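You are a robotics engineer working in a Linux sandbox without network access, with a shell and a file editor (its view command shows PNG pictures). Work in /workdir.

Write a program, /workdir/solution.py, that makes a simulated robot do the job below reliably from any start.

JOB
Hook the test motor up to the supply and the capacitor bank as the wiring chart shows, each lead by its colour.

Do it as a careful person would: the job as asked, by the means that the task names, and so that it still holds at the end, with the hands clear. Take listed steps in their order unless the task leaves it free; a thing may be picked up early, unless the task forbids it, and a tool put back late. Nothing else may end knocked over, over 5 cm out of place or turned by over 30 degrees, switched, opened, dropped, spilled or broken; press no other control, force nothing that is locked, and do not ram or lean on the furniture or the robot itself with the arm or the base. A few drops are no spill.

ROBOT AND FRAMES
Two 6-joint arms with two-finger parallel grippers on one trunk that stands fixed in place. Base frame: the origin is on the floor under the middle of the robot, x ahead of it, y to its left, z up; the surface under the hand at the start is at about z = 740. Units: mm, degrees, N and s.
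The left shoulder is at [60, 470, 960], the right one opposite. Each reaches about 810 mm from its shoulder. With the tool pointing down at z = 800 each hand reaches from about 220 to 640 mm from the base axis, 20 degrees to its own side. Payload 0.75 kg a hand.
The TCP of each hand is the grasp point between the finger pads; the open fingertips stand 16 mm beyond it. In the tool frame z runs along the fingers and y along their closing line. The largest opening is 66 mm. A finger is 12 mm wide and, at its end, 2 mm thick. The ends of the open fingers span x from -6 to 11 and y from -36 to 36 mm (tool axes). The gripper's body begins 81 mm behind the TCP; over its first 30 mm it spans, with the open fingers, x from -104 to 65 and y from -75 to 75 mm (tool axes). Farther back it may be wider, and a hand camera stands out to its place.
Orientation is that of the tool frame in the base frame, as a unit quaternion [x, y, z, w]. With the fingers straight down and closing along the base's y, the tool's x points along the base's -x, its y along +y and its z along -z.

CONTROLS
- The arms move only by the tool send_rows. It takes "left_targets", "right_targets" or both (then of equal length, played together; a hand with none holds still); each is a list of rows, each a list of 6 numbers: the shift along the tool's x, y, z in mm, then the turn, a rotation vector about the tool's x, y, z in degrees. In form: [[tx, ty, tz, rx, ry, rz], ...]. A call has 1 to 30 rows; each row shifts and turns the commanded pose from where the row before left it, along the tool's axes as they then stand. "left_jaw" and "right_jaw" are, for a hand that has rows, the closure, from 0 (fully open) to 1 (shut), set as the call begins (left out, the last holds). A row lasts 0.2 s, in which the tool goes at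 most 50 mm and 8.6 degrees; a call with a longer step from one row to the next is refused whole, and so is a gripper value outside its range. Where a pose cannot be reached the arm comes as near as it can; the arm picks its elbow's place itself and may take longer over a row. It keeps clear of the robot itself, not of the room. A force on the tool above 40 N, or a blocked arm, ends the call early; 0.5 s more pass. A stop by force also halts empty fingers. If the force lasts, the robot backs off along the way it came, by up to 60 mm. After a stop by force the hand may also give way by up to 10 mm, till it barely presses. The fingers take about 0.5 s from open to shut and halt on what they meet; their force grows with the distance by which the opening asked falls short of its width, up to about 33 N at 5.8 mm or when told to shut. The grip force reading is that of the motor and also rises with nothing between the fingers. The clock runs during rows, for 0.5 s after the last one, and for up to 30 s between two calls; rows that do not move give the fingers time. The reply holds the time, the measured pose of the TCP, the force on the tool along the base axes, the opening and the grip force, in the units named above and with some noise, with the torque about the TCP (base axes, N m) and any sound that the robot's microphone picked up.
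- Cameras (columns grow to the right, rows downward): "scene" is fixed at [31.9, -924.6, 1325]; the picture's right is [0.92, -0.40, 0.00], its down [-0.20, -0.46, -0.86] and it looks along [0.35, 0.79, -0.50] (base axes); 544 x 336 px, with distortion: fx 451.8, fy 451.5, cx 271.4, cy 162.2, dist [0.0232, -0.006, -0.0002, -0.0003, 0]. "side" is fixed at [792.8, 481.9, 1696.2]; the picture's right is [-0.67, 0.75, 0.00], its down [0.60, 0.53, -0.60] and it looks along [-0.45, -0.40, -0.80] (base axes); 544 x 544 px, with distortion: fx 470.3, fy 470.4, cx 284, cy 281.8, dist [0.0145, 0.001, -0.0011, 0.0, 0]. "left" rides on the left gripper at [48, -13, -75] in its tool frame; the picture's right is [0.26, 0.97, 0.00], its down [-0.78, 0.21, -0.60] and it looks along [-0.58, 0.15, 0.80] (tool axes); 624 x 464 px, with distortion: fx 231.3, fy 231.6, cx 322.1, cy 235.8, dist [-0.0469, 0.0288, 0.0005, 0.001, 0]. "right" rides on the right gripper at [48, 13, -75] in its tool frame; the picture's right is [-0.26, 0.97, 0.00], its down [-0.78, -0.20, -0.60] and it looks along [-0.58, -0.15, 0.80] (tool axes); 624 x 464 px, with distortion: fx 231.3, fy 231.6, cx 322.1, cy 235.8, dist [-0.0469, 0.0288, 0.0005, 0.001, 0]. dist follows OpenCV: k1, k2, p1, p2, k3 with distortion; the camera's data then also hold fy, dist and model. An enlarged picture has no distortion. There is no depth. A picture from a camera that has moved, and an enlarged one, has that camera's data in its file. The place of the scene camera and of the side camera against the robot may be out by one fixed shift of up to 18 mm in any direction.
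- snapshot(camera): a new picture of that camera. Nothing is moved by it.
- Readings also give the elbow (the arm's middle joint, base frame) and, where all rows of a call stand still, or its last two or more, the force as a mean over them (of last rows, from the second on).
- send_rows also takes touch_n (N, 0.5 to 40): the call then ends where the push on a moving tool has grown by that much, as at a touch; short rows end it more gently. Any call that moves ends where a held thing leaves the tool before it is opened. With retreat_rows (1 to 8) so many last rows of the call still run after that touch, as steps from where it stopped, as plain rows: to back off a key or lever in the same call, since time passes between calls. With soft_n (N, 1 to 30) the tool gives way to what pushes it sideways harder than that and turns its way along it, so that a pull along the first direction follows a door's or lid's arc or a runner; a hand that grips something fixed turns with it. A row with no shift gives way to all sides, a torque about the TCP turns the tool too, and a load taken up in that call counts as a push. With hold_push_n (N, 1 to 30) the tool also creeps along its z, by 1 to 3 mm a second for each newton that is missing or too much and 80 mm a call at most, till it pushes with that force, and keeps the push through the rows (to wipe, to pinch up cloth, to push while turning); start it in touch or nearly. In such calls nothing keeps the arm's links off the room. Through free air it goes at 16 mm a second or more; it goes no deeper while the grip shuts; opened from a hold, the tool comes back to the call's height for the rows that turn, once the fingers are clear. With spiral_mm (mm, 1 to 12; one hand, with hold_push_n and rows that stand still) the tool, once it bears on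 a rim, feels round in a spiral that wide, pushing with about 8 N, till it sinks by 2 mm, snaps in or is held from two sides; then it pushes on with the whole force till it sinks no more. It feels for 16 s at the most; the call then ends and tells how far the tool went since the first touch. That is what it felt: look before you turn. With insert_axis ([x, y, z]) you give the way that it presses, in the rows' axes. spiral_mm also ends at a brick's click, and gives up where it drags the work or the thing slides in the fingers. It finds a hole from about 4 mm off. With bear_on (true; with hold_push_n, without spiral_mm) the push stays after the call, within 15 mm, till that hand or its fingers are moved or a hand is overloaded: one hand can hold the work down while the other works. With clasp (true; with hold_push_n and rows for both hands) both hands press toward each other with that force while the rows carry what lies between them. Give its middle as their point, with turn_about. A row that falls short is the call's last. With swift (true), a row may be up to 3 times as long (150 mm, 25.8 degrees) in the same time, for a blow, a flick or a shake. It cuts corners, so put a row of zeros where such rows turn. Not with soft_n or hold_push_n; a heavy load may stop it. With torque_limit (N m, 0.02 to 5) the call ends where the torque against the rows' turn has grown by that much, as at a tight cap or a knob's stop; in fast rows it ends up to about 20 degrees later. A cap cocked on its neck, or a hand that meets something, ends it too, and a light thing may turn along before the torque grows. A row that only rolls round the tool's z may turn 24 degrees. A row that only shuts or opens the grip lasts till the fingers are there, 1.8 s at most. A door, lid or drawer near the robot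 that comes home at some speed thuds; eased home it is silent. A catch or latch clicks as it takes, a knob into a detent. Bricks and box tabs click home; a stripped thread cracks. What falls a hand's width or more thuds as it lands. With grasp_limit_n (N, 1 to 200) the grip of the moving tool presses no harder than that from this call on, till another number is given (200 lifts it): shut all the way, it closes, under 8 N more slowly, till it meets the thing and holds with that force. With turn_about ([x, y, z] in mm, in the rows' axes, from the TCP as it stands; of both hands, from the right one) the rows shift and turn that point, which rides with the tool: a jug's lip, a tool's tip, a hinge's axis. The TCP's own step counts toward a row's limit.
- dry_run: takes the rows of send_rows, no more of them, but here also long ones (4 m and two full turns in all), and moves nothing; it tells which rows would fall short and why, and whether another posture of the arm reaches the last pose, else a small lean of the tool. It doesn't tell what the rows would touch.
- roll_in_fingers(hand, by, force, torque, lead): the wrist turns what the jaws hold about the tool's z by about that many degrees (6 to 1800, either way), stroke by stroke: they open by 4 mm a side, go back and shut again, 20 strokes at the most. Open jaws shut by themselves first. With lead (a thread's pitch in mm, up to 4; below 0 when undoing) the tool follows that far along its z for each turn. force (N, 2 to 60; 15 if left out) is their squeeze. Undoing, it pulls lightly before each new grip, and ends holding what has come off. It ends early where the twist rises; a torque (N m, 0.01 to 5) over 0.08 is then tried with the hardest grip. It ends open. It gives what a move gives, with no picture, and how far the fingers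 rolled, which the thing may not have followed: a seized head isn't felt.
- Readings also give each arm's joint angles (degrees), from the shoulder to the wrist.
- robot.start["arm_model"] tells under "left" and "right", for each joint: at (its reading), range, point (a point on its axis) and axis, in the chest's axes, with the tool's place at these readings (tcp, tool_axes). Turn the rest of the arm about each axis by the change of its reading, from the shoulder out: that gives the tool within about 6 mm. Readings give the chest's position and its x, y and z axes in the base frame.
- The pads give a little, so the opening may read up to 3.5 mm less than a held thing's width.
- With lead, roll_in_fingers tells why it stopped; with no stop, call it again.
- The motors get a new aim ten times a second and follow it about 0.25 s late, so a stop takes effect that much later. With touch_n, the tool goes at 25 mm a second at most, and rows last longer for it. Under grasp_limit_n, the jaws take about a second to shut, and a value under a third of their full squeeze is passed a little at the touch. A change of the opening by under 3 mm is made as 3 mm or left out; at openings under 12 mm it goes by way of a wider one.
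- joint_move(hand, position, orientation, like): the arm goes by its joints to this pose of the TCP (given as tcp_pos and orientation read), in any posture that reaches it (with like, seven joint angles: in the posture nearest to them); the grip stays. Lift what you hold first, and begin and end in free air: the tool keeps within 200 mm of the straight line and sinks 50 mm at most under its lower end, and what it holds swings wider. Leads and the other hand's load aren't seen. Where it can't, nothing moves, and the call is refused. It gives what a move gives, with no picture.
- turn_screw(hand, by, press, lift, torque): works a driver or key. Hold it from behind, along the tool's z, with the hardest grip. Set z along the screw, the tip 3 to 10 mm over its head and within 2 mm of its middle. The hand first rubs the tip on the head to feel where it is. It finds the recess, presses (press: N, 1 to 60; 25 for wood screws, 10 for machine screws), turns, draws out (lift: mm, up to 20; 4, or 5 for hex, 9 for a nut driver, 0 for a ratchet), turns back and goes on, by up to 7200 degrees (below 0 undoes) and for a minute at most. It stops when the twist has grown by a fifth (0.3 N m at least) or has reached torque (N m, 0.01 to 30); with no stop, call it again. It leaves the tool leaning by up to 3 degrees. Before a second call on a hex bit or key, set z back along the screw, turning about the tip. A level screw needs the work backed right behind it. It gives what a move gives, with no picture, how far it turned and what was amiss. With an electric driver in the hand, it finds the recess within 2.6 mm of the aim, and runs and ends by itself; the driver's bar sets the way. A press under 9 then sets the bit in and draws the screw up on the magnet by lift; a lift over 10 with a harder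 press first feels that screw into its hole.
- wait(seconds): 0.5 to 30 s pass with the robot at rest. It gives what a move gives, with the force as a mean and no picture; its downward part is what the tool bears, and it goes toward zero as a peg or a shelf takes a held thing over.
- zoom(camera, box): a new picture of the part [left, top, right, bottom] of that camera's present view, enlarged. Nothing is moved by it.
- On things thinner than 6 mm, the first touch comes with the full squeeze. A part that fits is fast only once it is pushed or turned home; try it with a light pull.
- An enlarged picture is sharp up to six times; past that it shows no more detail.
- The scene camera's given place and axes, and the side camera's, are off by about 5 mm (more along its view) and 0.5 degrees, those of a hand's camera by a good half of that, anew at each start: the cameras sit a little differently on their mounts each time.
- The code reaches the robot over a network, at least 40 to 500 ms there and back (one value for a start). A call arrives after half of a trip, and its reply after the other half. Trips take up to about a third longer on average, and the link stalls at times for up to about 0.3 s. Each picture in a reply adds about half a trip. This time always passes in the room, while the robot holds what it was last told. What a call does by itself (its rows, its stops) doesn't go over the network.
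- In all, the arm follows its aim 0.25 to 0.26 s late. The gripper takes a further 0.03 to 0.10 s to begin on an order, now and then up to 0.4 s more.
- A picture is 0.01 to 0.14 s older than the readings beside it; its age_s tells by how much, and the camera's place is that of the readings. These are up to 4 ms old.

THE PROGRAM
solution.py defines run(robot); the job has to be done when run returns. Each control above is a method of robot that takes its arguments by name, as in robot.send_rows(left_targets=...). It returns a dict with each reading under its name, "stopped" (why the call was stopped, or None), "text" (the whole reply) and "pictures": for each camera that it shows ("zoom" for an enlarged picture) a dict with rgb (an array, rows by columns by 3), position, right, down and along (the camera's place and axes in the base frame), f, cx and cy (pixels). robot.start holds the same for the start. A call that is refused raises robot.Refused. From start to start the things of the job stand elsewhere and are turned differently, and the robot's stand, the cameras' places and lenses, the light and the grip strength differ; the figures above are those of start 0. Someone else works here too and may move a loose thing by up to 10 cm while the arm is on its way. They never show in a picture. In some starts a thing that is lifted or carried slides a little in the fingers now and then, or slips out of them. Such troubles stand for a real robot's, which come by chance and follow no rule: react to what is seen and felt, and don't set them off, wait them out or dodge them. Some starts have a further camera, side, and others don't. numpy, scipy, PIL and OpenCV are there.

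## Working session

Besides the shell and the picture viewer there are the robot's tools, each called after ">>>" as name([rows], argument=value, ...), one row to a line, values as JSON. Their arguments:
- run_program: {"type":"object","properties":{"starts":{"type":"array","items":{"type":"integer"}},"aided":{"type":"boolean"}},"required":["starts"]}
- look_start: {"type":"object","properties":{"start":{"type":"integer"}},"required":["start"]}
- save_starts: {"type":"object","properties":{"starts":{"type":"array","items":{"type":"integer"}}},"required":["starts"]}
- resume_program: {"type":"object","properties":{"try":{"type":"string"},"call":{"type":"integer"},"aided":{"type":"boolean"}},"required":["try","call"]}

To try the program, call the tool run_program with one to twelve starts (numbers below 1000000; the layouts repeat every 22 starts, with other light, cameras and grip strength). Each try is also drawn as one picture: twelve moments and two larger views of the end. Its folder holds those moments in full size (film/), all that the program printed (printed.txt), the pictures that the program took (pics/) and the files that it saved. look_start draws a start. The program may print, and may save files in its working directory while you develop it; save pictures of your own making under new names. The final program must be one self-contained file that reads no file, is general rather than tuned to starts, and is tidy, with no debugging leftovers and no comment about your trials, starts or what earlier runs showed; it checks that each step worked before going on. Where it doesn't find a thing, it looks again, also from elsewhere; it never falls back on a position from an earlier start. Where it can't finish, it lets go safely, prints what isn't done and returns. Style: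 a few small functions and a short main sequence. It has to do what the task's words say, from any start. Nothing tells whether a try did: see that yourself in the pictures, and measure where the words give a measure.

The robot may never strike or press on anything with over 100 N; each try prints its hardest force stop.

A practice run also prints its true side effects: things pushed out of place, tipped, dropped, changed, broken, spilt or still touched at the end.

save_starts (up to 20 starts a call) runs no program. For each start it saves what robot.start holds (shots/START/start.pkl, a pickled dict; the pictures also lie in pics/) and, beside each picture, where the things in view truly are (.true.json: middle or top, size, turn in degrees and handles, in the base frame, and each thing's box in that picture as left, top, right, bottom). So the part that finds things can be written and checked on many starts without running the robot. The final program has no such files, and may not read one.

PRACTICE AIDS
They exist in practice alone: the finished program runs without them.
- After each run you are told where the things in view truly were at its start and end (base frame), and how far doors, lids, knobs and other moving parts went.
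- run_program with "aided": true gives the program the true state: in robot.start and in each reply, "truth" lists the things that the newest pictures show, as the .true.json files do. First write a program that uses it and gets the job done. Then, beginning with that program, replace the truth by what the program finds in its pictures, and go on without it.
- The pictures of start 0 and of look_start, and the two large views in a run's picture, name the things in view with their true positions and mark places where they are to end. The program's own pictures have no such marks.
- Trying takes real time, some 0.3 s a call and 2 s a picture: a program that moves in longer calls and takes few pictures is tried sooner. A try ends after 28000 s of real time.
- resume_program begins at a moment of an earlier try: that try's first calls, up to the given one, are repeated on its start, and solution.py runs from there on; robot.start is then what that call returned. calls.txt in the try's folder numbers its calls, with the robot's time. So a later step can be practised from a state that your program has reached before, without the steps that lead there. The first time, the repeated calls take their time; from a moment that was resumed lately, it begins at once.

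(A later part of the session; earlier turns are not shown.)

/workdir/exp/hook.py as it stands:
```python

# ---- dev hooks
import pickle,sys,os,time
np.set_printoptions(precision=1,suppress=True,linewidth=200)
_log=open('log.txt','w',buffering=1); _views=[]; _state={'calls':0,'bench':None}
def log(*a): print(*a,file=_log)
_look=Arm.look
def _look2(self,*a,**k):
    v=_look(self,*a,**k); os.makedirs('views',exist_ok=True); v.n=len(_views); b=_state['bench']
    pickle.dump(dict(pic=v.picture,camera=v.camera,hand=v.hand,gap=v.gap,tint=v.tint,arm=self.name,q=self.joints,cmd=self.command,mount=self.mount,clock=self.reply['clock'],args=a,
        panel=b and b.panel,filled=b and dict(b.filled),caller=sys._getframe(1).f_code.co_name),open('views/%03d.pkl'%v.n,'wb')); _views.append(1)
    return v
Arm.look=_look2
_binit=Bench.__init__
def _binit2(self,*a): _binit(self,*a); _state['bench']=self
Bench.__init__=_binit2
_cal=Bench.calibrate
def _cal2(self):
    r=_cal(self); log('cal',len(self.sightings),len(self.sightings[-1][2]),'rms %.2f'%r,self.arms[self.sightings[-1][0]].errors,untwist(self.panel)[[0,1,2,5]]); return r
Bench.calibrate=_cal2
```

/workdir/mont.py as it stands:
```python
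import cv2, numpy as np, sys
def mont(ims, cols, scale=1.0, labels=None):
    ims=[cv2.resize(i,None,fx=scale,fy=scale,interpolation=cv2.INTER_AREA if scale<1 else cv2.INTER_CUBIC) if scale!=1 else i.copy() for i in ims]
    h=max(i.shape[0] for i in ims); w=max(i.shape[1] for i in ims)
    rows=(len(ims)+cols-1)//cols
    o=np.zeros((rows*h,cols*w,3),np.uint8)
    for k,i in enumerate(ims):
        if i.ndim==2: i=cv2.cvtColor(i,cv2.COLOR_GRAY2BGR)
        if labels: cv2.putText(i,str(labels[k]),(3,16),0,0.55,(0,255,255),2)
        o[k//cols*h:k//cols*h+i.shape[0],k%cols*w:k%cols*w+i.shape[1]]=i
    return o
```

```bash
cd /workdir && ls && cat mk.sh && wc -l src/*.py exp/*.py
```

```text
U2.pkl
__pycache__
cal.pkl
col.py
dev.py
exp
fing.py
geo.py
lay.py
mk.sh
mock.py
mont.py
obs.pkl
ortho.py
pics
plugs.pkl
runs
shots
solution.py
src
src_old
start0
t1.py
t10.py
t11.py
t12.py
t13.py
t14.py
t2.py
t3.py
t4.py
t5.py
t6.py
t7.py
t8.py
t9.py
v
#!/bin/bash
cd /workdir; cat src/[a-y]_*.py exp/hook.py "$@" > solution.py; python3 -m py_compile solution.py
   75 src/a_geom.py
  145 src/b_view.py
   64 src/c_find.py
   51 src/d_panel.py
  172 src/e_arm.py
  145 src/f_bench.py
   53 exp/base.py
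   50 exp/e1.py
   14 exp/e2.py
    9 exp/e3.py
   24 exp/e4.py
   22 exp/e5.py
   20 exp/hook.py
  844 total
```

```bash
cd /workdir && cat src/a_geom.py src/b_view.py src/c_find.py src/d_panel.py
```

```text
import cv2
import numpy as np
from scipy import ndimage
from scipy.optimize import least_squares
from scipy.spatial.transform import Rotation

UP = np.array([0.0, 0.0, 1.0])
TABLE_Z = 740.0


def frame(rotation=np.eye(3), position=(0, 0, 0)):
    pose = np.eye(4)
    pose[:3, :3], pose[:3, 3] = rotation, position
    return pose


def shift(*vector):
    return frame(position=np.ravel(vector))


def turn(axis, degrees):
    c, s = np.cos(np.radians(degrees)), np.sin(np.radians(degrees))
    i, j = {"x": (1, 2), "y": (2, 0), "z": (0, 1)}[axis]
    pose = np.eye(4)
    pose[i, i], pose[i, j], pose[j, i], pose[j, j] = c, -s, s, c
    return pose


def twist(six):
    """The pose for a shift (mm) and a rotation vector (degrees)."""
    return frame(cv2.Rodrigues(np.radians(np.array(six[3:], float)))[0], six[:3])


def untwist(pose):
    return np.concatenate([pose[:3, 3], Rotation.from_matrix(pose[:3, :3]).as_rotvec(degrees=True)])


def place(pose, points):
    return np.asarray(points) @ pose[:3, :3].T + pose[:3, 3]


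def wrap(degrees):
    return (degrees + 180) % 360 - 180


def azimuth(vector):
    return np.degrees(np.arctan2(vector[1], vector[0]))


inv, norm = np.linalg.inv, np.linalg.norm


def block(xs, ys, zs):
    return np.array([(x, y, z) for x in xs for y in ys for z in zs], float)


def ring(radius, z, corners=16):
    a = np.linspace(0, 2 * np.pi, corners, endpoint=False)
    return np.c_[radius * np.cos(a), radius * np.sin(a), np.full(corners, z)]


# A plug's frame lies in the middle of its body, with z along the pin.
BODY = np.vstack([block((-6.5, 6.5), (-5.2, 5.2), (-12.7, 12.7)), block((-5.2, 5.2), (-6.5, 6.5), (-12.7, 12.7)),
                  block((-5.2, 5.2), (-5.2, 5.2), (-14, 14))])
PIN = np.vstack([ring(2, 14), ring(2, 26), ring(1, 28)])
BOOT = np.vstack([ring(4.4, -14), ring(2.6, -24)])
PLUG = [BODY, PIN, BOOT]


def fingers(gap):
    """The two fingers as convex pieces in the tool frame."""
    tip = np.array([(5.5, 0, 16.5), (-5.5, 0, 16.5), (5.5, 1.5, 16.5), (-5.5, 1.5, 16.5),
                    (5.5, 0, -20), (-13, 0, -20), (5.5, 17, -20), (-13, 17, -20)])
    root = np.vstack([tip[4:], block((8, -22), (0, 33), (-45, -70)), block((6, -15), (30,), (-30,))])
    return [(part + (0, gap / 2, 0)) * (1, side, 1) for side in (1, -1) for part in (tip, root)]


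class View:
    """A picture with its camera's pose, as the arm's readings have it."""

    def __init__(self, picture, camera=None, hand=None, gap=None, tint=None):
        self.picture, self.hand, self.gap, self.tint, self.maps = picture, hand, gap, tint, {}
        self.camera = camera_pose(picture) if camera is None else camera
        self.size = np.array(picture["rgb"].shape[1::-1])
        logs = np.log(cv2.GaussianBlur(picture["rgb"].astype(np.float32), (0, 0), 0.8) + 6)
        self.tones = logs @ np.float32([[1, -0.5, 1 / 3], [-1, -0.5, 1 / 3], [0, 1, 1 / 3]])
        self.hidden = np.zeros(logs.shape[:2], np.float32)
        if hand is not None:
            self.hidden = self.cover([place(hand, part) for part in fingers(gap)])

    def project(self, points):
        local = (points - self.camera[:3, 3]) @ self.camera[:3, :3]
        depth = np.maximum(local[..., 2], 1)
        x, y = local[..., 0] / depth, local[..., 1] / depth
        p = self.picture
        if "dist" in p:
            k1, k2, p1, p2, _ = p["dist"]
            r = np.minimum(x * x + y * y, 4)
            gain = 1 + k1 * r + k2 * r * r
            x, y = x * gain + 2 * p1 * x * y + p2 * (r + 2 * x * x), y * gain + p1 * (r + 2 * y * y) + 2 * p2 * x * y
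        return np.stack([p["f"] * x + p["cx"], p.get("fy", p["f"]) * y + p["cy"]], -1)

    def cover(self, parts):
        """The pixels that these convex pieces cover."""
        mask = np.zeros(self.size[::-1], np.float32)
        for part in parts:
            corners = self.project(part).clip(-2e4, 2e4).astype(np.int32)
            cv2.fillConvexPoly(mask, cv2.convexHull(corners), 1)
        return mask

    def likeness(self, colour):
        if colour not in self.maps:
            self.maps[colour] = colour_map(self, colour, self.tint)
        return self.maps[colour]

    def pixels_per_mm(self, point):
        return self.picture["f"] / max((point - self.camera[:3, 3]) @ self.camera[:3, 2], 1)


def camera_pose(picture):
    axes = np.c_[picture["right"], picture["down"], picture["along"]]
    return frame(Rotation.from_matrix(axes).as_matrix(), picture["position"])


def sample(image, pixels, outside=0):
    return cv2.remap(image, np.float32(pixels), None, cv2.INTER_LINEAR, borderValue=(outside,) * 3)


def outline(view, parts, pose, spacing):
    """Points on the visible silhouette of convex pieces, their outward normals in the picture, and their pieces."""
    hulls = [view.project(place(pose, part)).astype(np.float32) for part in parts]
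    order = [cv2.convexHull(hull, returnPoints=False)[:, 0] for hull in hulls]
    points, normals, pieces = [], [], []
    for k, (part, hull, ring_order) in enumerate(zip(parts, hulls, order)):
        corners, flat = part[np.r_[ring_order, ring_order[0]]], hull[np.r_[ring_order, ring_order[0]]]
        steps = np.diff(flat, axis=0)
        run = np.r_[0, np.cumsum(norm(steps, axis=1))]
        if run[-1] < 4:
            continue
        at = np.linspace(0, run[-1], int(np.clip(run[-1] / spacing, 8, 120)), endpoint=False) + 0.01
        edge = np.searchsorted(run, at) - 1
        share = ((at - run[edge]) / (run[edge + 1] - run[edge]))[:, None]
        pixels = flat[edge] + share * steps[edge]
        free = np.ones(len(at), bool)
        for j, other in enumerate(hulls):
            if j != k and np.all(other.min(0) < flat.max(0) + 2) and np.all(other.max(0) > flat.min(0) - 2):
                free &= [cv2.pointPolygonTest(other[order[j]], (float(u), float(v)), True) < -1.5 for u, v in pixels]
        points.append((corners[edge] + share * (corners[edge + 1] - corners[edge]))[free])
        normals.append((steps[edge][:, ::-1] * (1, -1) / norm(steps[edge], axis=1)[:, None])[free])
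        pieces.append(np.full(free.sum(), k))
    if not points:
        return np.zeros((0, 3)), np.zeros((0, 2)), np.zeros(0, int)
    return np.vstack(points), np.vstack(normals), np.concatenate(pieces)


def find_edges(view, points, normals, pieces, reach, strength):
    """For each outline point the best edge within reach (pixels) along its normal; NaN where there is none."""
    offsets = np.arange(-np.ceil(reach) - 3, np.ceil(reach) + 3.1, 0.5)
    pixels = view.project(points)
    lines = pixels[:, None] + offsets[:, None] * normals[:, None]
    score = strength(view, lines, pieces)
    usable = ndimage.maximum_filter1d(sample(view.hidden, lines, 1), 11, axis=1) < 0.1
    peak = (score >= ndimage.maximum_filter1d(score, 5, axis=1)) & usable & (np.abs(offsets) <= reach)
    best = np.argmax(score * peak * (1 - 0.4 * (offsets / reach) ** 2), axis=1).clip(1, len(offsets) - 2)
    before, top, after = (score[np.arange(len(best)), best + k] for k in (-1, 0, 1))
    offset = offsets[best] + 0.25 * (after - before) / np.maximum(2 * top - before - after, 1e-6)
    found = peak[np.arange(len(best)), best] & (top > 1)
    return np.where(found, (pixels * normals).sum(1) + offset, np.nan), usable[:, len(offsets) // 2]


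def fit_shape(views, parts, guess, spread, strength, reaches, start=None):
    """Moves a shape onto the edges in the views.

    The pose may leave the guess by about spread (mm and degrees, in the shape's axes); reaches are the search
    widths of the rounds in mm. Gives the pose, and for each piece the share of its visible outline on an edge.
    """
    spread = np.array(spread, float)
    x = np.zeros(6) if start is None else untwist(inv(guess) @ start) / spread
    for reach in reaches:
        pose, seen = guess @ twist(x * spread), []
        for view in views:
            scale = np.median([view.pixels_per_mm(place(pose, part).mean(0)) for part in parts])
            points, normals, pieces = outline(view, parts, pose, max(scale, 2))
            if len(points):
                width = max(reach * scale, 2)
                goal, visible = find_edges(view, place(pose, points), normals, pieces, width, strength)
                seen.append((view, points[visible], normals[visible], goal[visible], pieces[visible], width))
        if not seen:
            return pose, np.zeros(len(parts))

        def misses(x):
            pose = guess @ twist(x * spread)
            return np.concatenate([((view.project(place(pose, points)) * normals).sum(1) - goal) / width
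                                   for view, points, normals, goal, _, width in seen])

        for _ in range(5):
            miss = misses(x)
            good = np.isfinite(miss)
            slope = np.array([misses(x + 0.01 * e) - miss for e in np.eye(6)]).T[good] / 0.01
            weighted = slope.T * 3 / (1 + (miss[good] / 0.4) ** 2)
            x = x - np.linalg.solve(weighted @ slope + np.eye(6), weighted @ miss[good] + x)
    hit, pieces = np.abs(misses(x)) < 0.6, np.concatenate([s[4] for s in seen])
    shares = np.bincount(pieces, hit, len(parts)) / np.maximum(np.bincount(pieces, minlength=len(parts)), 8)
    return guess @ twist(x * spread), shares


def dark_edge(view, lines, pieces=None):
    """Edge strength for things that are darker than what surrounds them."""
    bright = np.exp(sample(view.tones, lines)[..., 2])
    return ndimage.gaussian_filter1d(bright, 1.5, axis=1, order=1) / (bright.max(1, keepdims=True) * 0.01)


def plug_edge(colour):
    """Edge strength for a plug: its colour ends at the rim of body and boot, and the pin's rim is dark."""
    def strength(view, lines, pieces):
        change = norm(ndimage.gaussian_filter1d(sample(view.tones, lines), 1.5, axis=1, order=1) * (1, 1, 0.25), axis=2)
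        likeness = ndimage.uniform_filter1d(sample(view.likeness(colour), lines), 5, axis=1)
        ends = np.roll(likeness, 5, axis=1) * (1 - np.roll(likeness, -5, axis=1))
        return np.where(pieces[:, None] == 1, dark_edge(view, lines), np.minimum(change, 0.05 + change / 4) * (0.1 + ends) / 0.006)
    return strength


def ramp(value, low, high):
    return np.clip((value - low) / (high - low), 0, 1)


def colour_map(view, colour, table):
    """How much each pixel looks like a lead of this colour, judged against the bench top's tint."""
    red, blue = view.tones[..., 0] - table[0], view.tones[..., 1] - table[1]
    bench = (np.abs(red) < 0.06) & (np.abs(blue) < 0.1)
    bright = view.tones[..., 2] - np.median(view.tones[..., 2][bench] if bench.mean() > 0.03 else view.tones[..., 2])
    grey = ramp(blue, 0.08, 0.2) * ramp(blue, 0.6, 0.45) * ramp(np.abs(red + 0.08), 0.25, 0.15)
    return np.float32({
        "red": ramp(red, 0.2, 0.4),
        "blue": ramp(blue, 0.45, 0.65) * ramp(red, -0.12, -0.22) * ramp(bright, -1.1, -0.8),
        "green": ramp(red, -0.22, -0.4) * ramp(blue, 0.5, 0.35),
        "yellow": ramp(blue, -0.12, -0.3) * ramp(red, 0.35, 0.25),
        "white": grey * ramp(bright, -0.25, -0.05),
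        "black": ramp(blue, 0.02, 0.15) * ramp(blue, 0.6, 0.45) * ramp(np.abs(red), 0.35, 0.25) * ramp(bright, -0.25, -0.45),
    }[colour]) * (1 - view.hidden)


def top_view(view, image, low, high, z, scale, outside=0):
    """The image as seen from straight above on the plane at z, and that plane's points."""
    x, y = np.meshgrid(np.arange(low[0], high[0], 1 / scale), np.arange(low[1], high[1], 1 / scale), indexing="ij")
    points = np.stack([x, y, np.full_like(x, z)], -1)
    return sample(image, view.project(points), outside), points


def lying(position, heading):
    """The pose of a plug that lies flat, its pin toward the heading and its x up."""
    return shift(position) @ turn("z", heading) @ turn("y", 90) @ turn("z", 180)


PLUG_SPOTS = [(block((-9, -4.5, 0, 4.5, 9), (-4, 0, 4), (0,)), 1.0), (block((-16, -19, -22), (0,), (0,)), 0.4),
              (block((-8, 0, 8), (-12, 12), (0,)), -0.5), (block((19, 23), (-5, 5), (0,)), -0.4),
              (block((-21,), (-8, 8), (0,)), -0.2), (block((20, 24, 34), (0,), (0,)), -0.3)]


def spot_plugs(view, likeness, low, high, z):
    """Poses of plug-shaped patches that lie flat at height z, with their scores, the best first."""
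    flat, points = top_view(view, likeness, low, high, z, 1)
    thick = cv2.blur(flat, (9, 9))
    labels, count = ndimage.label(thick > 0.62)
    flat, found = cv2.GaussianBlur(flat, (0, 0), 1), []
    headings = np.arange(0, 360, 6)
    turns = np.array([turn("z", heading)[:2, :2] for heading in headings])
    for k, box in enumerate(ndimage.find_objects(labels), 1):
        cells = np.argwhere(labels[box] == k) + (box[0].start, box[1].start)
        if not 12 < len(cells) < 2500:
            continue
        cells = cells[np.all(cells % 2 == 0, axis=1)]
        if not len(cells):
            continue
        score = 0
        for spots, weight in PLUG_SPOTS:
            at = cells[:, None, None] + spots[:, :2] @ turns.transpose(0, 2, 1)
            score = score + weight * ndimage.map_coordinates(flat, np.moveaxis(at, -1, 0), order=1).mean(-1)
        while score.max() > 0.6:
            i, j = np.unravel_index(score.argmax(), score.shape)
            found.append((score[i, j], lying(points[tuple(cells[i])], headings[j])))
            local = (cells - cells[i]) @ turns[j]
            score[(np.abs(local[:, 0]) < 26) & (np.abs(local[:, 1]) < 12)] = 0
    return sorted(found, key=lambda item: -item[0])


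# The panel's frame lies in the motor's middle rear socket, with the base frame's axes.
BOXES = {"supply": (165, 8, "115 V,230 V,N,AUX,TEMP,EARTH"), "motor": (0, 0, "U1,U2,Z1,TH,PE,Z2"),
         "capacitor": (-165, 8, "COM,12 uF,16 uF,20 uF,25 uF,30 uF")}
SOCKETS = {label: np.array([-40.0 * (k // 3), y + 42 * (1 - k % 3), z])
           for y, z, labels in BOXES.values() for k, label in enumerate(labels.split(","))}
SOCKET_RINGS = [ring(7.1, 0, 24) + at for at in SOCKETS.values()]
BOX_HEIGHT = 48.0
PANEL_Z = TABLE_Z + BOX_HEIGHT


def search_panel(view, guess, spread, rounds=7, count=2000):
    """The pose near the guess at which the most sockets fall on dark rings in white."""
    bright = np.exp(view.tones[..., 2]) * (1 - view.hidden)
    white = np.percentile(bright, 98)
    centres = np.array(list(SOCKETS.values()))
    inner = ring(4.8, 0, 6)
    outer = np.array([(11, 0, 0), (8, 8, 0), (8, -8, 0), (0, 11, 0), (0, -11, 0), (0, 20, 0), (0, -20, 0)])
    pivot = 0.3 * view.camera[:3, 3] + 0.7 * view.hand[:3, 3]
    spots = place(guess, (centres[:, None] + np.vstack([inner, outer])).reshape(-1, 3)) - pivot
    spread, random = np.array(spread, float), np.random.default_rng(0)
    x = random.normal(size=(4 * count, 6))
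    for k in range(rounds):
        turns = Rotation.from_rotvec(x[:, 3:] * spread[3:], degrees=True).as_matrix()
        pixels = view.project(spots @ turns.transpose(0, 2, 1) + (x[:, :3] * spread[:3] + pivot)[:, None])
        shade = sample(bright, pixels).reshape(len(x), len(centres), -1)
        ground = np.sort(shade[..., len(inner):], axis=-1)[..., 1:4].mean(-1) + 1
        rings = ramp(1 - shade[..., :len(inner)].mean(-1) / ground, 0.1, 0.7) * ramp(ground / white, 0.2, 0.6)
        score = rings.sum(1) - 0.03 * (x ** 2).sum(1)
        best = np.argsort(-score)[:max(count // 20 >> k, 10)]
        top = x[best[0]]
        x = x[random.choice(best, count)] + random.normal(size=(count, 6)) * 0.5 * 0.6 ** k * random.random((count, 1))
        x[0] = top
    return shift(pivot) @ twist(top * spread) @ shift(-pivot) @ guess


def spot_panel(view):
    """A rough pose of the panel, from the row of three white tops."""
    bright = np.exp(view.tones[..., 2])
    white = np.float32(ramp(bright / np.percentile(bright, 98), 0.7, 0.85) * ramp(view.tones[..., 1] - view.tint[1], 0.05, 0.15))
    flat, points = top_view(view, white, (150, -500), (800, 500), PANEL_Z + 5, 0.25)
    best = (-np.inf, None)
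    for yaw in range(-20, 21, 5):
        x, y, _ = np.moveaxis(place(turn("z", -yaw), block(range(-160, 161, 4), range(-300, 301, 4), (0,))), -1, 0)
        edge = np.maximum(np.abs(x + 16) - 52, np.abs(np.abs(np.abs(y) - 82.5) - 82.5) - 69)
        pattern = np.where(edge < 0, 1, -1.0 * (edge < 25)).reshape(81, -1)
        score = cv2.filter2D(flat, -1, pattern, borderType=cv2.BORDER_CONSTANT)
        at = points.reshape(-1, 3)[score.argmax()]
        best = max(best, (score.max(), shift(at[0], at[1], PANEL_Z) @ turn("z", yaw)), key=lambda item: item[0])
    return best[1]
```

```bash
cd /workdir && cat src/e_arm.py src/f_bench.py
```

```text
# How far each joint comes to rest from its command (degrees), and its stiffness (N m per radian).
SAG = np.array([0.0, 1.0, 0.4, 0.0, 0.2, 0.0])
SLACK = np.array([0.12, 0.7, 0.35, 0.0, 0.2, 0.0])
STIFFNESS = np.array([60.0, 230.0, 250.0, 70.0, 135.0, 30.0])


class Arm:
    """One arm with its camera. Joint angles are as read; poses are true ones, once the arm is calibrated."""

    def __init__(self, robot, name):
        self.robot, self.name, self.side = robot, name, 1 if name == "left" else -1
        model = robot.start["arm_model"][name]
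        shoulder, elbow, wrist = (np.array(model["point"][k]) for k in (1, 3, 5))
        self.shoulder = shoulder + np.round(robot.start["chest position"])
        self.upper, self.fore, self.reach = norm(elbow - shoulder), norm(wrist - elbow), norm(model["tcp"] - wrist)
        self.crook = np.degrees(np.arccos((elbow - shoulder)[2] / self.upper)) * np.sign(
            (elbow - shoulder)[:2] @ (wrist - shoulder)[:2]) - model["at"][1]
        self.low, self.high = np.delete(np.array(model["range"]), 2, 0).T
        self.errors, self.tint, self.heard = np.zeros(12), None, ""
        self.read(robot.start)
        self.command = self.joints - SAG
        self.given_mount = inv(self.read_pose) @ camera_pose(robot.start["pictures"][name])

    def read(self, reply):
        name = self.name
        self.read_pose = frame(Rotation.from_quat(reply[name + "_orientation"]).as_matrix(), reply[name + "_tcp_pos"])
        self.joints = self.sharpen(np.delete(np.array(reply[name + "_joint angles"], float), 2), self.read_pose)
        self.gap = reply[name + "_finger_gap"]
        self.force = np.array(reply.get(name + "_mean force", reply[name + "_wrist_force"]))
        self.heard += "".join(line for line in reply["text"].splitlines() if line.startswith("heard"))
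        self.reply = reply

    @property
    def pose(self):
        return self.forward(self.joints)

    @property
    def mount(self):
        return self.given_mount @ twist(self.errors[6:])

    def chain(self, q):
        s = -self.side
        base = shift(self.shoulder) @ turn("z", s * q[0])
        elbow = base @ turn("y", q[1] + self.crook) @ shift(0, 0, self.upper) @ turn("y", q[2] - self.crook)
        wrist = elbow @ shift(0, 0, self.fore) @ turn("z", s * q[3]) @ turn("y", q[4]) @ turn("z", s * q[5])
        return wrist @ shift(0, 0, self.reach)

    def forward(self, q):
        return self.chain(q + self.errors[:6])

    def jacobian(self, q, point=np.eye(4)):
        """How a frame that rides on the tool shifts and turns along its own axes, per degree of each joint."""
        back = inv(self.chain(q) @ point)
        return np.array([untwist(back @ self.chain(q + 0.01 * e) @ point) for e in np.eye(6)]).T / 0.01

    def sharpen(self, q, pose):
        """Rounded joint angles, refined by the pose that was read with them."""
        slope = self.jacobian(q)
        return q + np.linalg.solve(slope.T @ slope + np.eye(6), slope.T @ untwist(inv(self.chain(q)) @ pose))

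    def postures(self, pose, margin=4):
        """The sets of joint angles that reach a pose, with the wrist bent one way or the other."""
        x, y, z = pose[:3, 3] - pose[:3, 2] * self.reach - self.shoulder
        far, s = norm((x, y, z)), -self.side
        if not 150 < far < self.upper + self.fore - margin:
            return []
        waist, slope = azimuth((x, y)), np.degrees(np.arctan2(np.hypot(x, y), z))
        lift = np.degrees(np.arccos((self.upper ** 2 + far ** 2 - self.fore ** 2) / (2 * self.upper * far)))
        drop = np.degrees(np.arccos((self.fore ** 2 + far ** 2 - self.upper ** 2) / (2 * self.fore * far)))
        m = (turn("z", waist) @ turn("y", slope + drop))[:3, :3].T @ pose[:3, :3]
        roll, bend, spin = np.degrees([np.arctan2(m[1, 2], m[0, 2]), np.arccos(np.clip(m[2, 2], -1, 1)),
                                       np.arctan2(m[2, 1], -m[2, 0])])
        arm = [s * waist, slope - lift - self.crook, lift + drop + self.crook]
        both = [wrap(np.r_[arm, s * roll + flip, bend * sign, s * spin + flip] - self.errors[:6])
                for flip, sign in ((0, 1), (180, -1))]
        return [q for q in both if np.minimum(q - self.low, self.high - q).min() > margin and abs(q[4]) > 1.5 * margin]

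    def toward(self, pose, q=None, point=np.eye(4), weights=(1, 1, 1, 3, 3, 3)):
        """The joint angles near q that bring a frame riding on the tool as close as they can to a pose."""
        q = self.joints if q is None else q
        weights, effort = np.array(weights, float), np.diag([0.1, 0.1, 0.1, 0.3, 0.3, 0.3]) ** 2
        for _ in range(6):
            slope = self.jacobian(q + self.errors[:6], point) * weights[:, None]
            miss = untwist(inv(self.forward(q) @ point) @ pose) * weights
            step = np.linalg.solve(slope.T @ slope + effort, slope.T @ miss)
            q = np.clip(q + step / max(np.abs(step).max() / 15, 1), self.low + 1, self.high - 1)
            if np.abs(step).max() < 0.05:
                break
        return q

    def displaced(self, q, vector):
        """These joint angles with the tool moved by a vector and the wrist's joints as they are."""
        goal, q = self.forward(q)[:3, 3] + vector, q.copy()
        for _ in range(6):
            pose = self.forward(q)
            slope = pose[:3, :3] @ self.jacobian(q + self.errors[:6])[:3, :3]
            q[:3] += np.linalg.solve(slope.T @ slope + 0.05 * np.eye(3), slope.T @ (goal - pose[:3, 3])).clip(-15, 15)
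            q[2] = max(q[2], self.crook + 10)
        return q

    def send(self, rows, jaw=None, **options):
        if jaw is not None:
            options[self.name + "_jaw"] = jaw
        self.read(self.robot.send_rows(**{self.name + "_targets": np.array(rows, float).tolist()}, **options))
        return self.reply["stopped"]

    def drive(self, commands, speed, **options):
        """Takes the command through these joint angles in rows; tells why it stopped, if it did."""
        rows = []
        for end in commands:
            line = np.linspace(self.command, end, 9)
            steps = np.array([untwist(inv(self.chain(a)) @ self.chain(b)) for a, b in zip(line, line[1:])])
            pace = max(norm(steps[:, :3], axis=1).max() / speed * 5, norm(steps[:, 3:], axis=1).max() / 8,
                       np.abs(line[1] - line[0]).max() / 12)
            poses = [self.chain(q) for q in np.linspace(self.command, end, int(8 * pace) + 2)]
            rows += [untwist(inv(a) @ b) for a, b in zip(poses, poses[1:])]
            self.command = end
        for part in np.array_split(rows, (len(rows) + 27) // 28):
            if self.send(np.vstack([part, np.zeros((2, 6))]), **options):
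                self.command = self.joints - SAG
                return self.reply["stopped"]

    def move(self, *path, speed=200, **options):
        """Goes through these joint angles, commanding each joint past the last by what will hold it back."""
        before = path[-2] if len(path) > 1 else self.joints
        way = path[-1] - before
        last = np.where((np.abs(way) < 0.04) & (len(path) == 1), self.command, path[-1] - SAG + np.sign(way) * SLACK)
        stopped = self.drive([q - SAG for q in path[:-1]] + [last], speed, **options)
        self.note_lag(before)
        return stopped

    def note_lag(self, before):
        """Brings the remembered command in line with where the free arm has come to rest."""
        way, lag = self.joints - before, self.joints - self.command - SAG
        self.command = self.joints - SAG - np.where(np.abs(way) > 0.1, -np.sign(way) * SLACK, lag.clip(-SLACK, SLACK))

    def swing(self, q):
        """Goes to these joint angles by the joints, which can also turn the wrist over."""
        pose, before = self.chain(q - SAG), self.joints
        self.read(self.robot.joint_move(hand=self.name, position=pose[:3, 3].tolist(), like=np.insert(q, 2, 0).tolist(),
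                                        orientation=Rotation.from_matrix(pose[:3, :3]).as_quat().tolist()))
        self.command = q - SAG
        self.note_lag(before)

    def settle(self, pose, point=np.eye(4), within=1.0, speed=80, tries=4):
        """Brings a frame that rides on the tool to a nearby pose; gives the distance that is left."""
        for _ in range(tries):
            self.move(self.toward(pose, point=point), speed=speed)
            miss = norm((self.pose @ point - pose)[:3, 3])
            if miss < within:
                break
        return miss

    def grip(self, gap):
        self.send(np.zeros((3, 6)), jaw=float(np.clip(1 - gap / 66, 0, 1)))

    def look(self, point=None, width=None):
        """A picture from the hand's camera; with a point, enlarged to so many mm around it."""
        if point is None:
            picture = self.robot.snapshot(camera=self.name)["pictures"][self.name]
        else:
            whole = self.robot.start["pictures"][self.name]
            size = np.array(whole["rgb"].shape[1::-1])
            local = place(inv(self.pose @ self.mount), point)
            half = size * np.clip(whole["f"] * width / max(local[2], 30) / size[1], 1 / 6, 1) / 2
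            middle = np.clip(whole["f"] * local[:2] / max(local[2], 30) + (whole["cx"], whole["cy"]), half, size - half)
            box = np.r_[middle - half, middle + half].round().astype(int).tolist()
            picture = self.robot.zoom(camera=self.name, box=box)["pictures"]["zoom"]
        self.joints = self.sharpen(self.joints, camera_pose(picture) @ inv(self.given_mount))
        return View(picture, self.pose @ self.mount, self.pose, self.gap, self.tint)


def hand_pose(heading, lean):
    """The hand pointing down and leaning toward a heading, with its camera on that side."""
    return turn("z", heading) @ turn("y", 180 - lean) @ turn("z", 180)


def hand_points(gap):
    """Points on the outside of the hand, in the tool frame."""
    levels = ((16.5, -5.5, 1.5), (-2, -9, 9), (-20, -13, 17), (-33, -15, 30), (-50, -22, 33), (-70, -22, 33))
    finger = np.vstack([block((6, back), (gap / 2, gap / 2 + thick), (z,)) for z, back, thick in levels])
    return np.vstack([finger, finger * (1, -1, 1), block((40, 52, 64), (-26, 0, 26), (-64, -80, -100)),
                      block((-25, 25), range(-75, 76, 15), (-78, -111)),
                      block((-104, -80, -55), (-26, 0, 26), (-86, -130)),
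                      block((-32, 32), (-32, 32), (-140, -170, -200, -230))])


class Bench:
    """What is known of the bench: where the panel stands, and which sockets hold a plug."""

    def __init__(self, arms):
        self.arms, self.panel, self.sightings, self.filled = arms, None, [], {}
        self.chart_front = {1: 205.0, -1: 205.0}

    @property
    def table(self):
        return self.panel[2, 3] - BOX_HEIGHT

    def solids(self, cords=0):
        """The lower and upper corners of all that stands on the bench, in the panel's frame."""
        floor = -BOX_HEIGHT
        solids = [((-67, y - 69, floor), (35, y + 69, z)) for y, z, _ in BOXES.values()]
        solids += [((35, -65, floor), (202, 65, -20)), ((86, -50, floor), (188, 50, 100))]
        for side, front in self.chart_front.items():
            y = sorted((0, 265 * side))
            solids += [((front + 0.5 * max(top - 90, 0), y[0], floor), (600, y[1], top)) for top in (90, 170, 250, 330)]
        solids += [(SOCKETS[name] - (8 + cords, 8 + cords, 0), SOCKETS[name] + (8 + cords, 8 + cords, 38 + cords))
                   for name in self.filled]
        return np.array(solids, float)

    def distance(self, points, cords=0):
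        """How far each point is from the things on the bench and from the robot's own platform."""
        solids, local = self.solids(cords), place(inv(self.panel), points)[..., None, :]
        outside = np.maximum(solids[:, 0] - local, local - solids[:, 1])
        things = (norm(outside.clip(0), axis=-1) + outside.max(-1).clip(None, 0)).min(-1)
        return np.minimum(things, np.maximum(points[..., 0] - 172, points[..., 2] - 832))

    def room(self, pose, gap, cords=0):
        """The room that is left round a hand at this pose; the fingertips may reach the table."""
        local = hand_points(gap)
        points = place(pose, local)
        above = np.where(local[:, 2] > -30, np.inf, points[:, 2] - self.table)
        return (np.minimum(self.distance(points, cords), above) - 0.04 * norm(local, axis=1)).min()

    def path_room(self, arm, path, gap, cords=0):
        poses = [arm.forward(q) for a, b in zip(path, path[1:])
                 for q in np.linspace(a, b, int(np.abs((b - a) * (3, 3, 3, 1, 1, 1)).max() / 8) + 2)[1:]]
        return min(min(self.room(pose, gap, cords), pose[2, 3] - self.table) for pose in poses)

    def sight_panel(self, arm, view, doubt):
        """Finds the panel in a picture, near where it is expected, and keeps what the picture tells."""
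        guess = search_panel(view, self.panel, np.array([3, 3, 3, 1, 1, 1]) * doubt) if doubt > 0.6 else self.panel
        pose, shares = fit_shape([view], SOCKET_RINGS, guess, np.array([4, 4, 4, 1.5, 1.5, 1.5]) * doubt,
                                 dark_edge, [2.5, 1.5, 0.7])
        centres = np.array(list(SOCKETS.values()))[shares > 0.7]
        if len(centres) >= (8 if doubt > 0.6 else 4):
            rays = place(inv(view.camera) @ pose, centres)
            self.sightings.append((arm.name, arm.joints, centres, rays / norm(rays, axis=1)[:, None]))
            return pose

    def calibrate(self):
        """Finds the joints' offsets, the cameras' seats and the panel's place that agree with all sightings."""
        spread = np.r_[np.tile([1.2, 0.5, 0.7, 3, 2.5, 3, 2.5, 2.5, 2.5, 0.3, 0.3, 0.3], 2), 50, 50, 2, 5]
        prior = np.r_[np.zeros(24), self.panel[:2, 3], PANEL_Z, 0]

        def misses(x):
            self.arms["left"].errors, self.arms["right"].errors = x[:12], x[12:24]
            self.panel = shift(x[24:27]) @ turn("z", x[27])
            cameras = [self.arms[name].forward(q) @ self.arms[name].mount for name, q, _, _ in self.sightings]
            seen = [place(inv(camera) @ self.panel, s[2]) for camera, s in zip(cameras, self.sightings)]
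            return np.concatenate([(x - prior) / spread] + [(at / norm(at, axis=1)[:, None] - s[3]).ravel() / 0.004
                                                            for at, s in zip(seen, self.sightings)])

        start = np.r_[self.arms["left"].errors, self.arms["right"].errors, self.panel[:3, 3], azimuth(self.panel[:, 0])]
        best = least_squares(misses, start, x_scale=spread, loss="soft_l1", f_scale=2, ftol=1e-4, max_nfev=30).x
        return np.sqrt(np.mean(misses(best)[len(best):] ** 2))


def viewpoints(bench, arm, target, distance, turns):
    """Clear postures from which the camera has the target in the open part of its picture, the nearest first."""
    found = []
    for heading, lean in turns:
        pose = hand_pose(heading, lean)
        pose[:3, 3] = target - place(pose, arm.mount[:3, 3] + distance * np.array([-0.31, 0.06 * arm.side, 0.95]))
        if pose[2, 3] > bench.table + 60 and bench.room(pose, 66, cords=40) > 25:
            found += arm.postures(pose, margin=8)
    return sorted(found, key=lambda q: np.abs(q - arm.joints).sum())


def home(arm):
    return max(arm.postures(shift(280, 540 * arm.side, 1040) @ hand_pose(180, 0)), key=lambda q: q[4])


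def travel(bench, arm, goal):
    """Takes the empty hand to a posture, over whatever is in the way."""
    start = arm.joints
    up, down = (arm.displaced(q, UP * max(bench.table + 190 - arm.forward(q)[2, 3], 0)) for q in (start, goal))
    least = min(bench.room(arm.forward(q), arm.gap, cords=30) for q in (start, goal))
    for path in ([goal], [up, goal], [down, goal], [up, down, goal], [up, home(arm), down, goal]):
        if bench.path_room(arm, [start] + path, arm.gap, cords=30) >= min(least - 1, 25):
            break
    for q in path:
        if np.abs(q - arm.joints).max() < 1:
            continue
        if q[4] * arm.joints[4] > 0 and np.abs(q - arm.joints).max() < 70:
            arm.move(q, speed=240)
        else:
            arm.swing(q)


def get_bearings(bench):
    """Finds the panel, and calibrates both arms on it from a round of viewpoints."""
    for arm in bench.arms.values():
        arm.swing(home(arm))
        view = arm.look()
        ground = top_view(view, view.tones, (280, 560 * arm.side - 260), (420, 560 * arm.side + 260), TABLE_Z, 0.2)[0]
        arm.tint = np.median(ground.reshape(-1, 3), axis=0)
    for arm in bench.arms.values():
        if bench.panel is None:
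            arm.swing(max(arm.postures(shift(330, 110 * arm.side, 1040) @ hand_pose(180, 5)), key=lambda q: q[4]))
            bench.panel = spot_panel(arm.look())
        seen = 0
        for heading, lean, distance in CALIBRATION_VIEWS:
            target = place(bench.panel, (-20, 80 * arm.side, 0))
            turns = [((heading + change) * arm.side, lean) for change in (0, -20, 20)]
            for q in viewpoints(bench, arm, target, distance, turns)[:1]:
                travel(bench, arm, q)
                if bench.sight_panel(arm, arm.look(), doubt=3 if seen < 3 else 1) is not None:
                    seen += 1
                    bench.calibrate()
        travel(bench, arm, home(arm))


CALIBRATION_VIEWS = [(-160, 10, 270), (-160, -15, 220), (-100, 20, 230), (-60, 45, 260), (-20, 20, 200),
                     (20, 40, 240), (70, 10, 220), (140, -10, 260)]
```

```bash
cd /workdir && cat exp/hook.py exp/e5.py dev.py mock.py
```

```text
# ---- dev hooks
import pickle,sys,os,time
np.set_printoptions(precision=1,suppress=True,linewidth=200)
_log=open('log.txt','w',buffering=1); _views=[]; _state={'calls':0,'bench':None}
def log(*a): print(*a,file=_log)
_look=Arm.look
def _look2(self,*a,**k):
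    v=_look(self,*a,**k); os.makedirs('views',exist_ok=True); v.n=len(_views); b=_state['bench']
    pickle.dump(dict(pic=v.picture,camera=v.camera,hand=v.hand,gap=v.gap,tint=v.tint,arm=self.name,q=self.joints,cmd=self.command,mount=self.mount,clock=self.reply['clock'],args=a,
        panel=b and b.panel,filled=b and dict(b.filled),caller=sys._getframe(1).f_code.co_name),open('views/%03d.pkl'%v.n,'wb')); _views.append(1)
    return v
Arm.look=_look2
_binit=Bench.__init__
def _binit2(self,*a): _binit(self,*a); _state['bench']=self
Bench.__init__=_binit2
_cal=Bench.calibrate
def _cal2(self):
    r=_cal(self); log('cal',len(self.sightings),len(self.sightings[-1][2]),'rms %.2f'%r,self.arms[self.sightings[-1][0]].errors,untwist(self.panel)[[0,1,2,5]]); return r
Bench.calibrate=_cal2
def run(robot):
    arms={n:Arm(robot,n) for n in('left','right')}; bench=Bench(arms); get_bearings(bench)
    log('clock',arms['right'].reply['clock'],len(_views))
    for a in arms.values():
        for x,y in ((110,330),(60,500)):
            V=viewpoints(bench,a,place(bench.panel,(x,y*a.side,-48)),300,[(h,l) for h in range(0,360,30) for l in (18,35)])
            if not V: log('no view',x,y); continue
            travel(bench,a,V[0]); v=a.look(); log('survey',v.n,a.joints)
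            for c in (('red','blue','green') if a.side>0 else ('white','black','yellow')):
                F=spot_plugs(v,v.likeness(c),place(bench.panel,(-200,-700,0))[:2],place(bench.panel,(290,700,0))[:2],bench.table+8)
                log(c,[(round(s,2),p[:2,3].round().tolist()) for s,p in F[:4]])
                if y==330:
                    for s,p in F[:2]: w=a.look(p[:3,3],90); log(' zoom',w.n); a.__dict__.setdefault('c',{}).setdefault(c,[]).append(p)
        for c,P in a.__dict__.get('c',{}).items():
            for p in P[:1]:
                h=azimuth(p[:,2])
                for dh,lean,d in ((0,35,170),(0,35,125),(70,35,140),(-70,10,140)):
                    T=hand_pose(h+dh,lean); T[:3,3]=p[:3,3]+UP*(d-90)
                    Q=sorted(a.postures(T),key=lambda q:np.abs(q-a.joints).sum())
                    if Q and bench.room(T,66)>5:
                        travel(bench,a,Q[0]); w=a.look(p[:3,3],65); log(' close',c,w.n)
        travel(bench,a,home(a))
import glob,pickle,json,time,sys
exec(''.join(open(f).read() for f in sorted(glob.glob('/workdir/src/[a-y]_*.py'))))
from mont import mont
np.set_printoptions(precision=2,suppress=True,linewidth=200)
def draw(view,parts,pose,im=None,col=(255,0,255)):
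    im=view.picture['rgb'][...,::-1].copy() if im is None else im
    for part in parts:
        h=cv2.convexHull((view.project(place(pose,part))*16).clip(-1e6,1e6).astype(np.int32)); cv2.polylines(im,[h],True,col,1,cv2.LINE_AA,4)
    return im
def crop(view,im,point,mm=40,out=260):
    u=view.project(np.array(point)); s=out/(2*mm*view.pixels_per_mm(np.array(point)))
    return cv2.warpAffine(im,np.array([[s,0,out/2-s*u[0]],[0,s,out/2-s*u[1]]]),(out,out))
def loadv(run,n):
    d=pickle.load(open(f'/workdir/runs/{run}/views/{n:03d}.pkl','rb')); v=View(d['pic'],d['camera'],d['hand'],d['gap'],d['tint']); v.d=d; return v
def rpics(run,pat='*'): return [cv2.imread(f) for f in sorted(glob.glob(f'/workdir/runs/{run}/pics/{pat}.png')) if '/000_' not in f]
"""kinematic stand-in: python3 mock.py [start]; runs solution.py in /tmp/mock"""
import pickle,runpy,os,sys,numpy as np
from scipy.spatial.transform import Rotation
st=sys.argv[1] if len(sys.argv)>1 else '0'
os.makedirs('/tmp/mock',exist_ok=True); os.chdir('/tmp/mock')
S=runpy.run_path('/workdir/solution.py')
class Rb:
    class Refused(Exception): pass
    def __init__(s):
        s.start=pickle.load(open(f'/workdir/shots/{st}/start.pkl','rb')); s.arms={n:S['Arm'](s,n) for n in('left','right')}; s.r=dict(s.start); s.n=0
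    def rep(s):
        s.n+=1
        for n,a in s.arms.items():
            s.r.update({n+'_tcp_pos':a.pose[:3,3].tolist(),n+'_orientation':Rotation.from_matrix(a.pose[:3,:3]).as_quat().tolist(),n+'_joint angles':np.insert(a.joints,2,0).tolist(),n+'_finger_gap':a.gap,n+'_mean force':[0,0,0]})
        return dict(s.r,stopped=None,text="")
    def send_rows(s,**k):
        for n,a in s.arms.items():
            if n+'_jaw' in k: a.gap=max(66*(1-k[n+'_jaw']),11.9)
            R=k.get(n+'_targets',[]); assert len(R)<=30
            for r in R:
                assert np.linalg.norm(r[:3])<=50 and np.linalg.norm(r[3:])<=8.6,r
                a.pose=a.pose@S['twist'](r); q=a.solve(a.pose); assert q is not None and a.margin(q)>-1,(q,a.pose); a.joints=q
        return s.rep()
    def joint_move(s,hand,position,orientation,like):
        a=s.arms[hand]; a.pose=S['frame'](Rotation.from_quat(orientation).as_matrix(),position); a.joints=a.solve(a.pose,np.delete(like,2)); return s.rep()
    def snapshot(s,camera):
        p=dict(s.start['pictures'][camera])
        if camera in s.arms:
            c=s.arms[camera].pose@s.arms[camera].mount; p.update(position=c[:3,3],right=c[:3,0],down=c[:3,1],along=c[:3,2])
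        return dict(pictures={camera:p})
    def zoom(s,camera,box): return dict(pictures={'zoom':s.snapshot(camera)['pictures'][camera]})
    def wait(s,seconds): return s.rep()
r=Rb(); S['run'](r); print('mock done',r.n)
```

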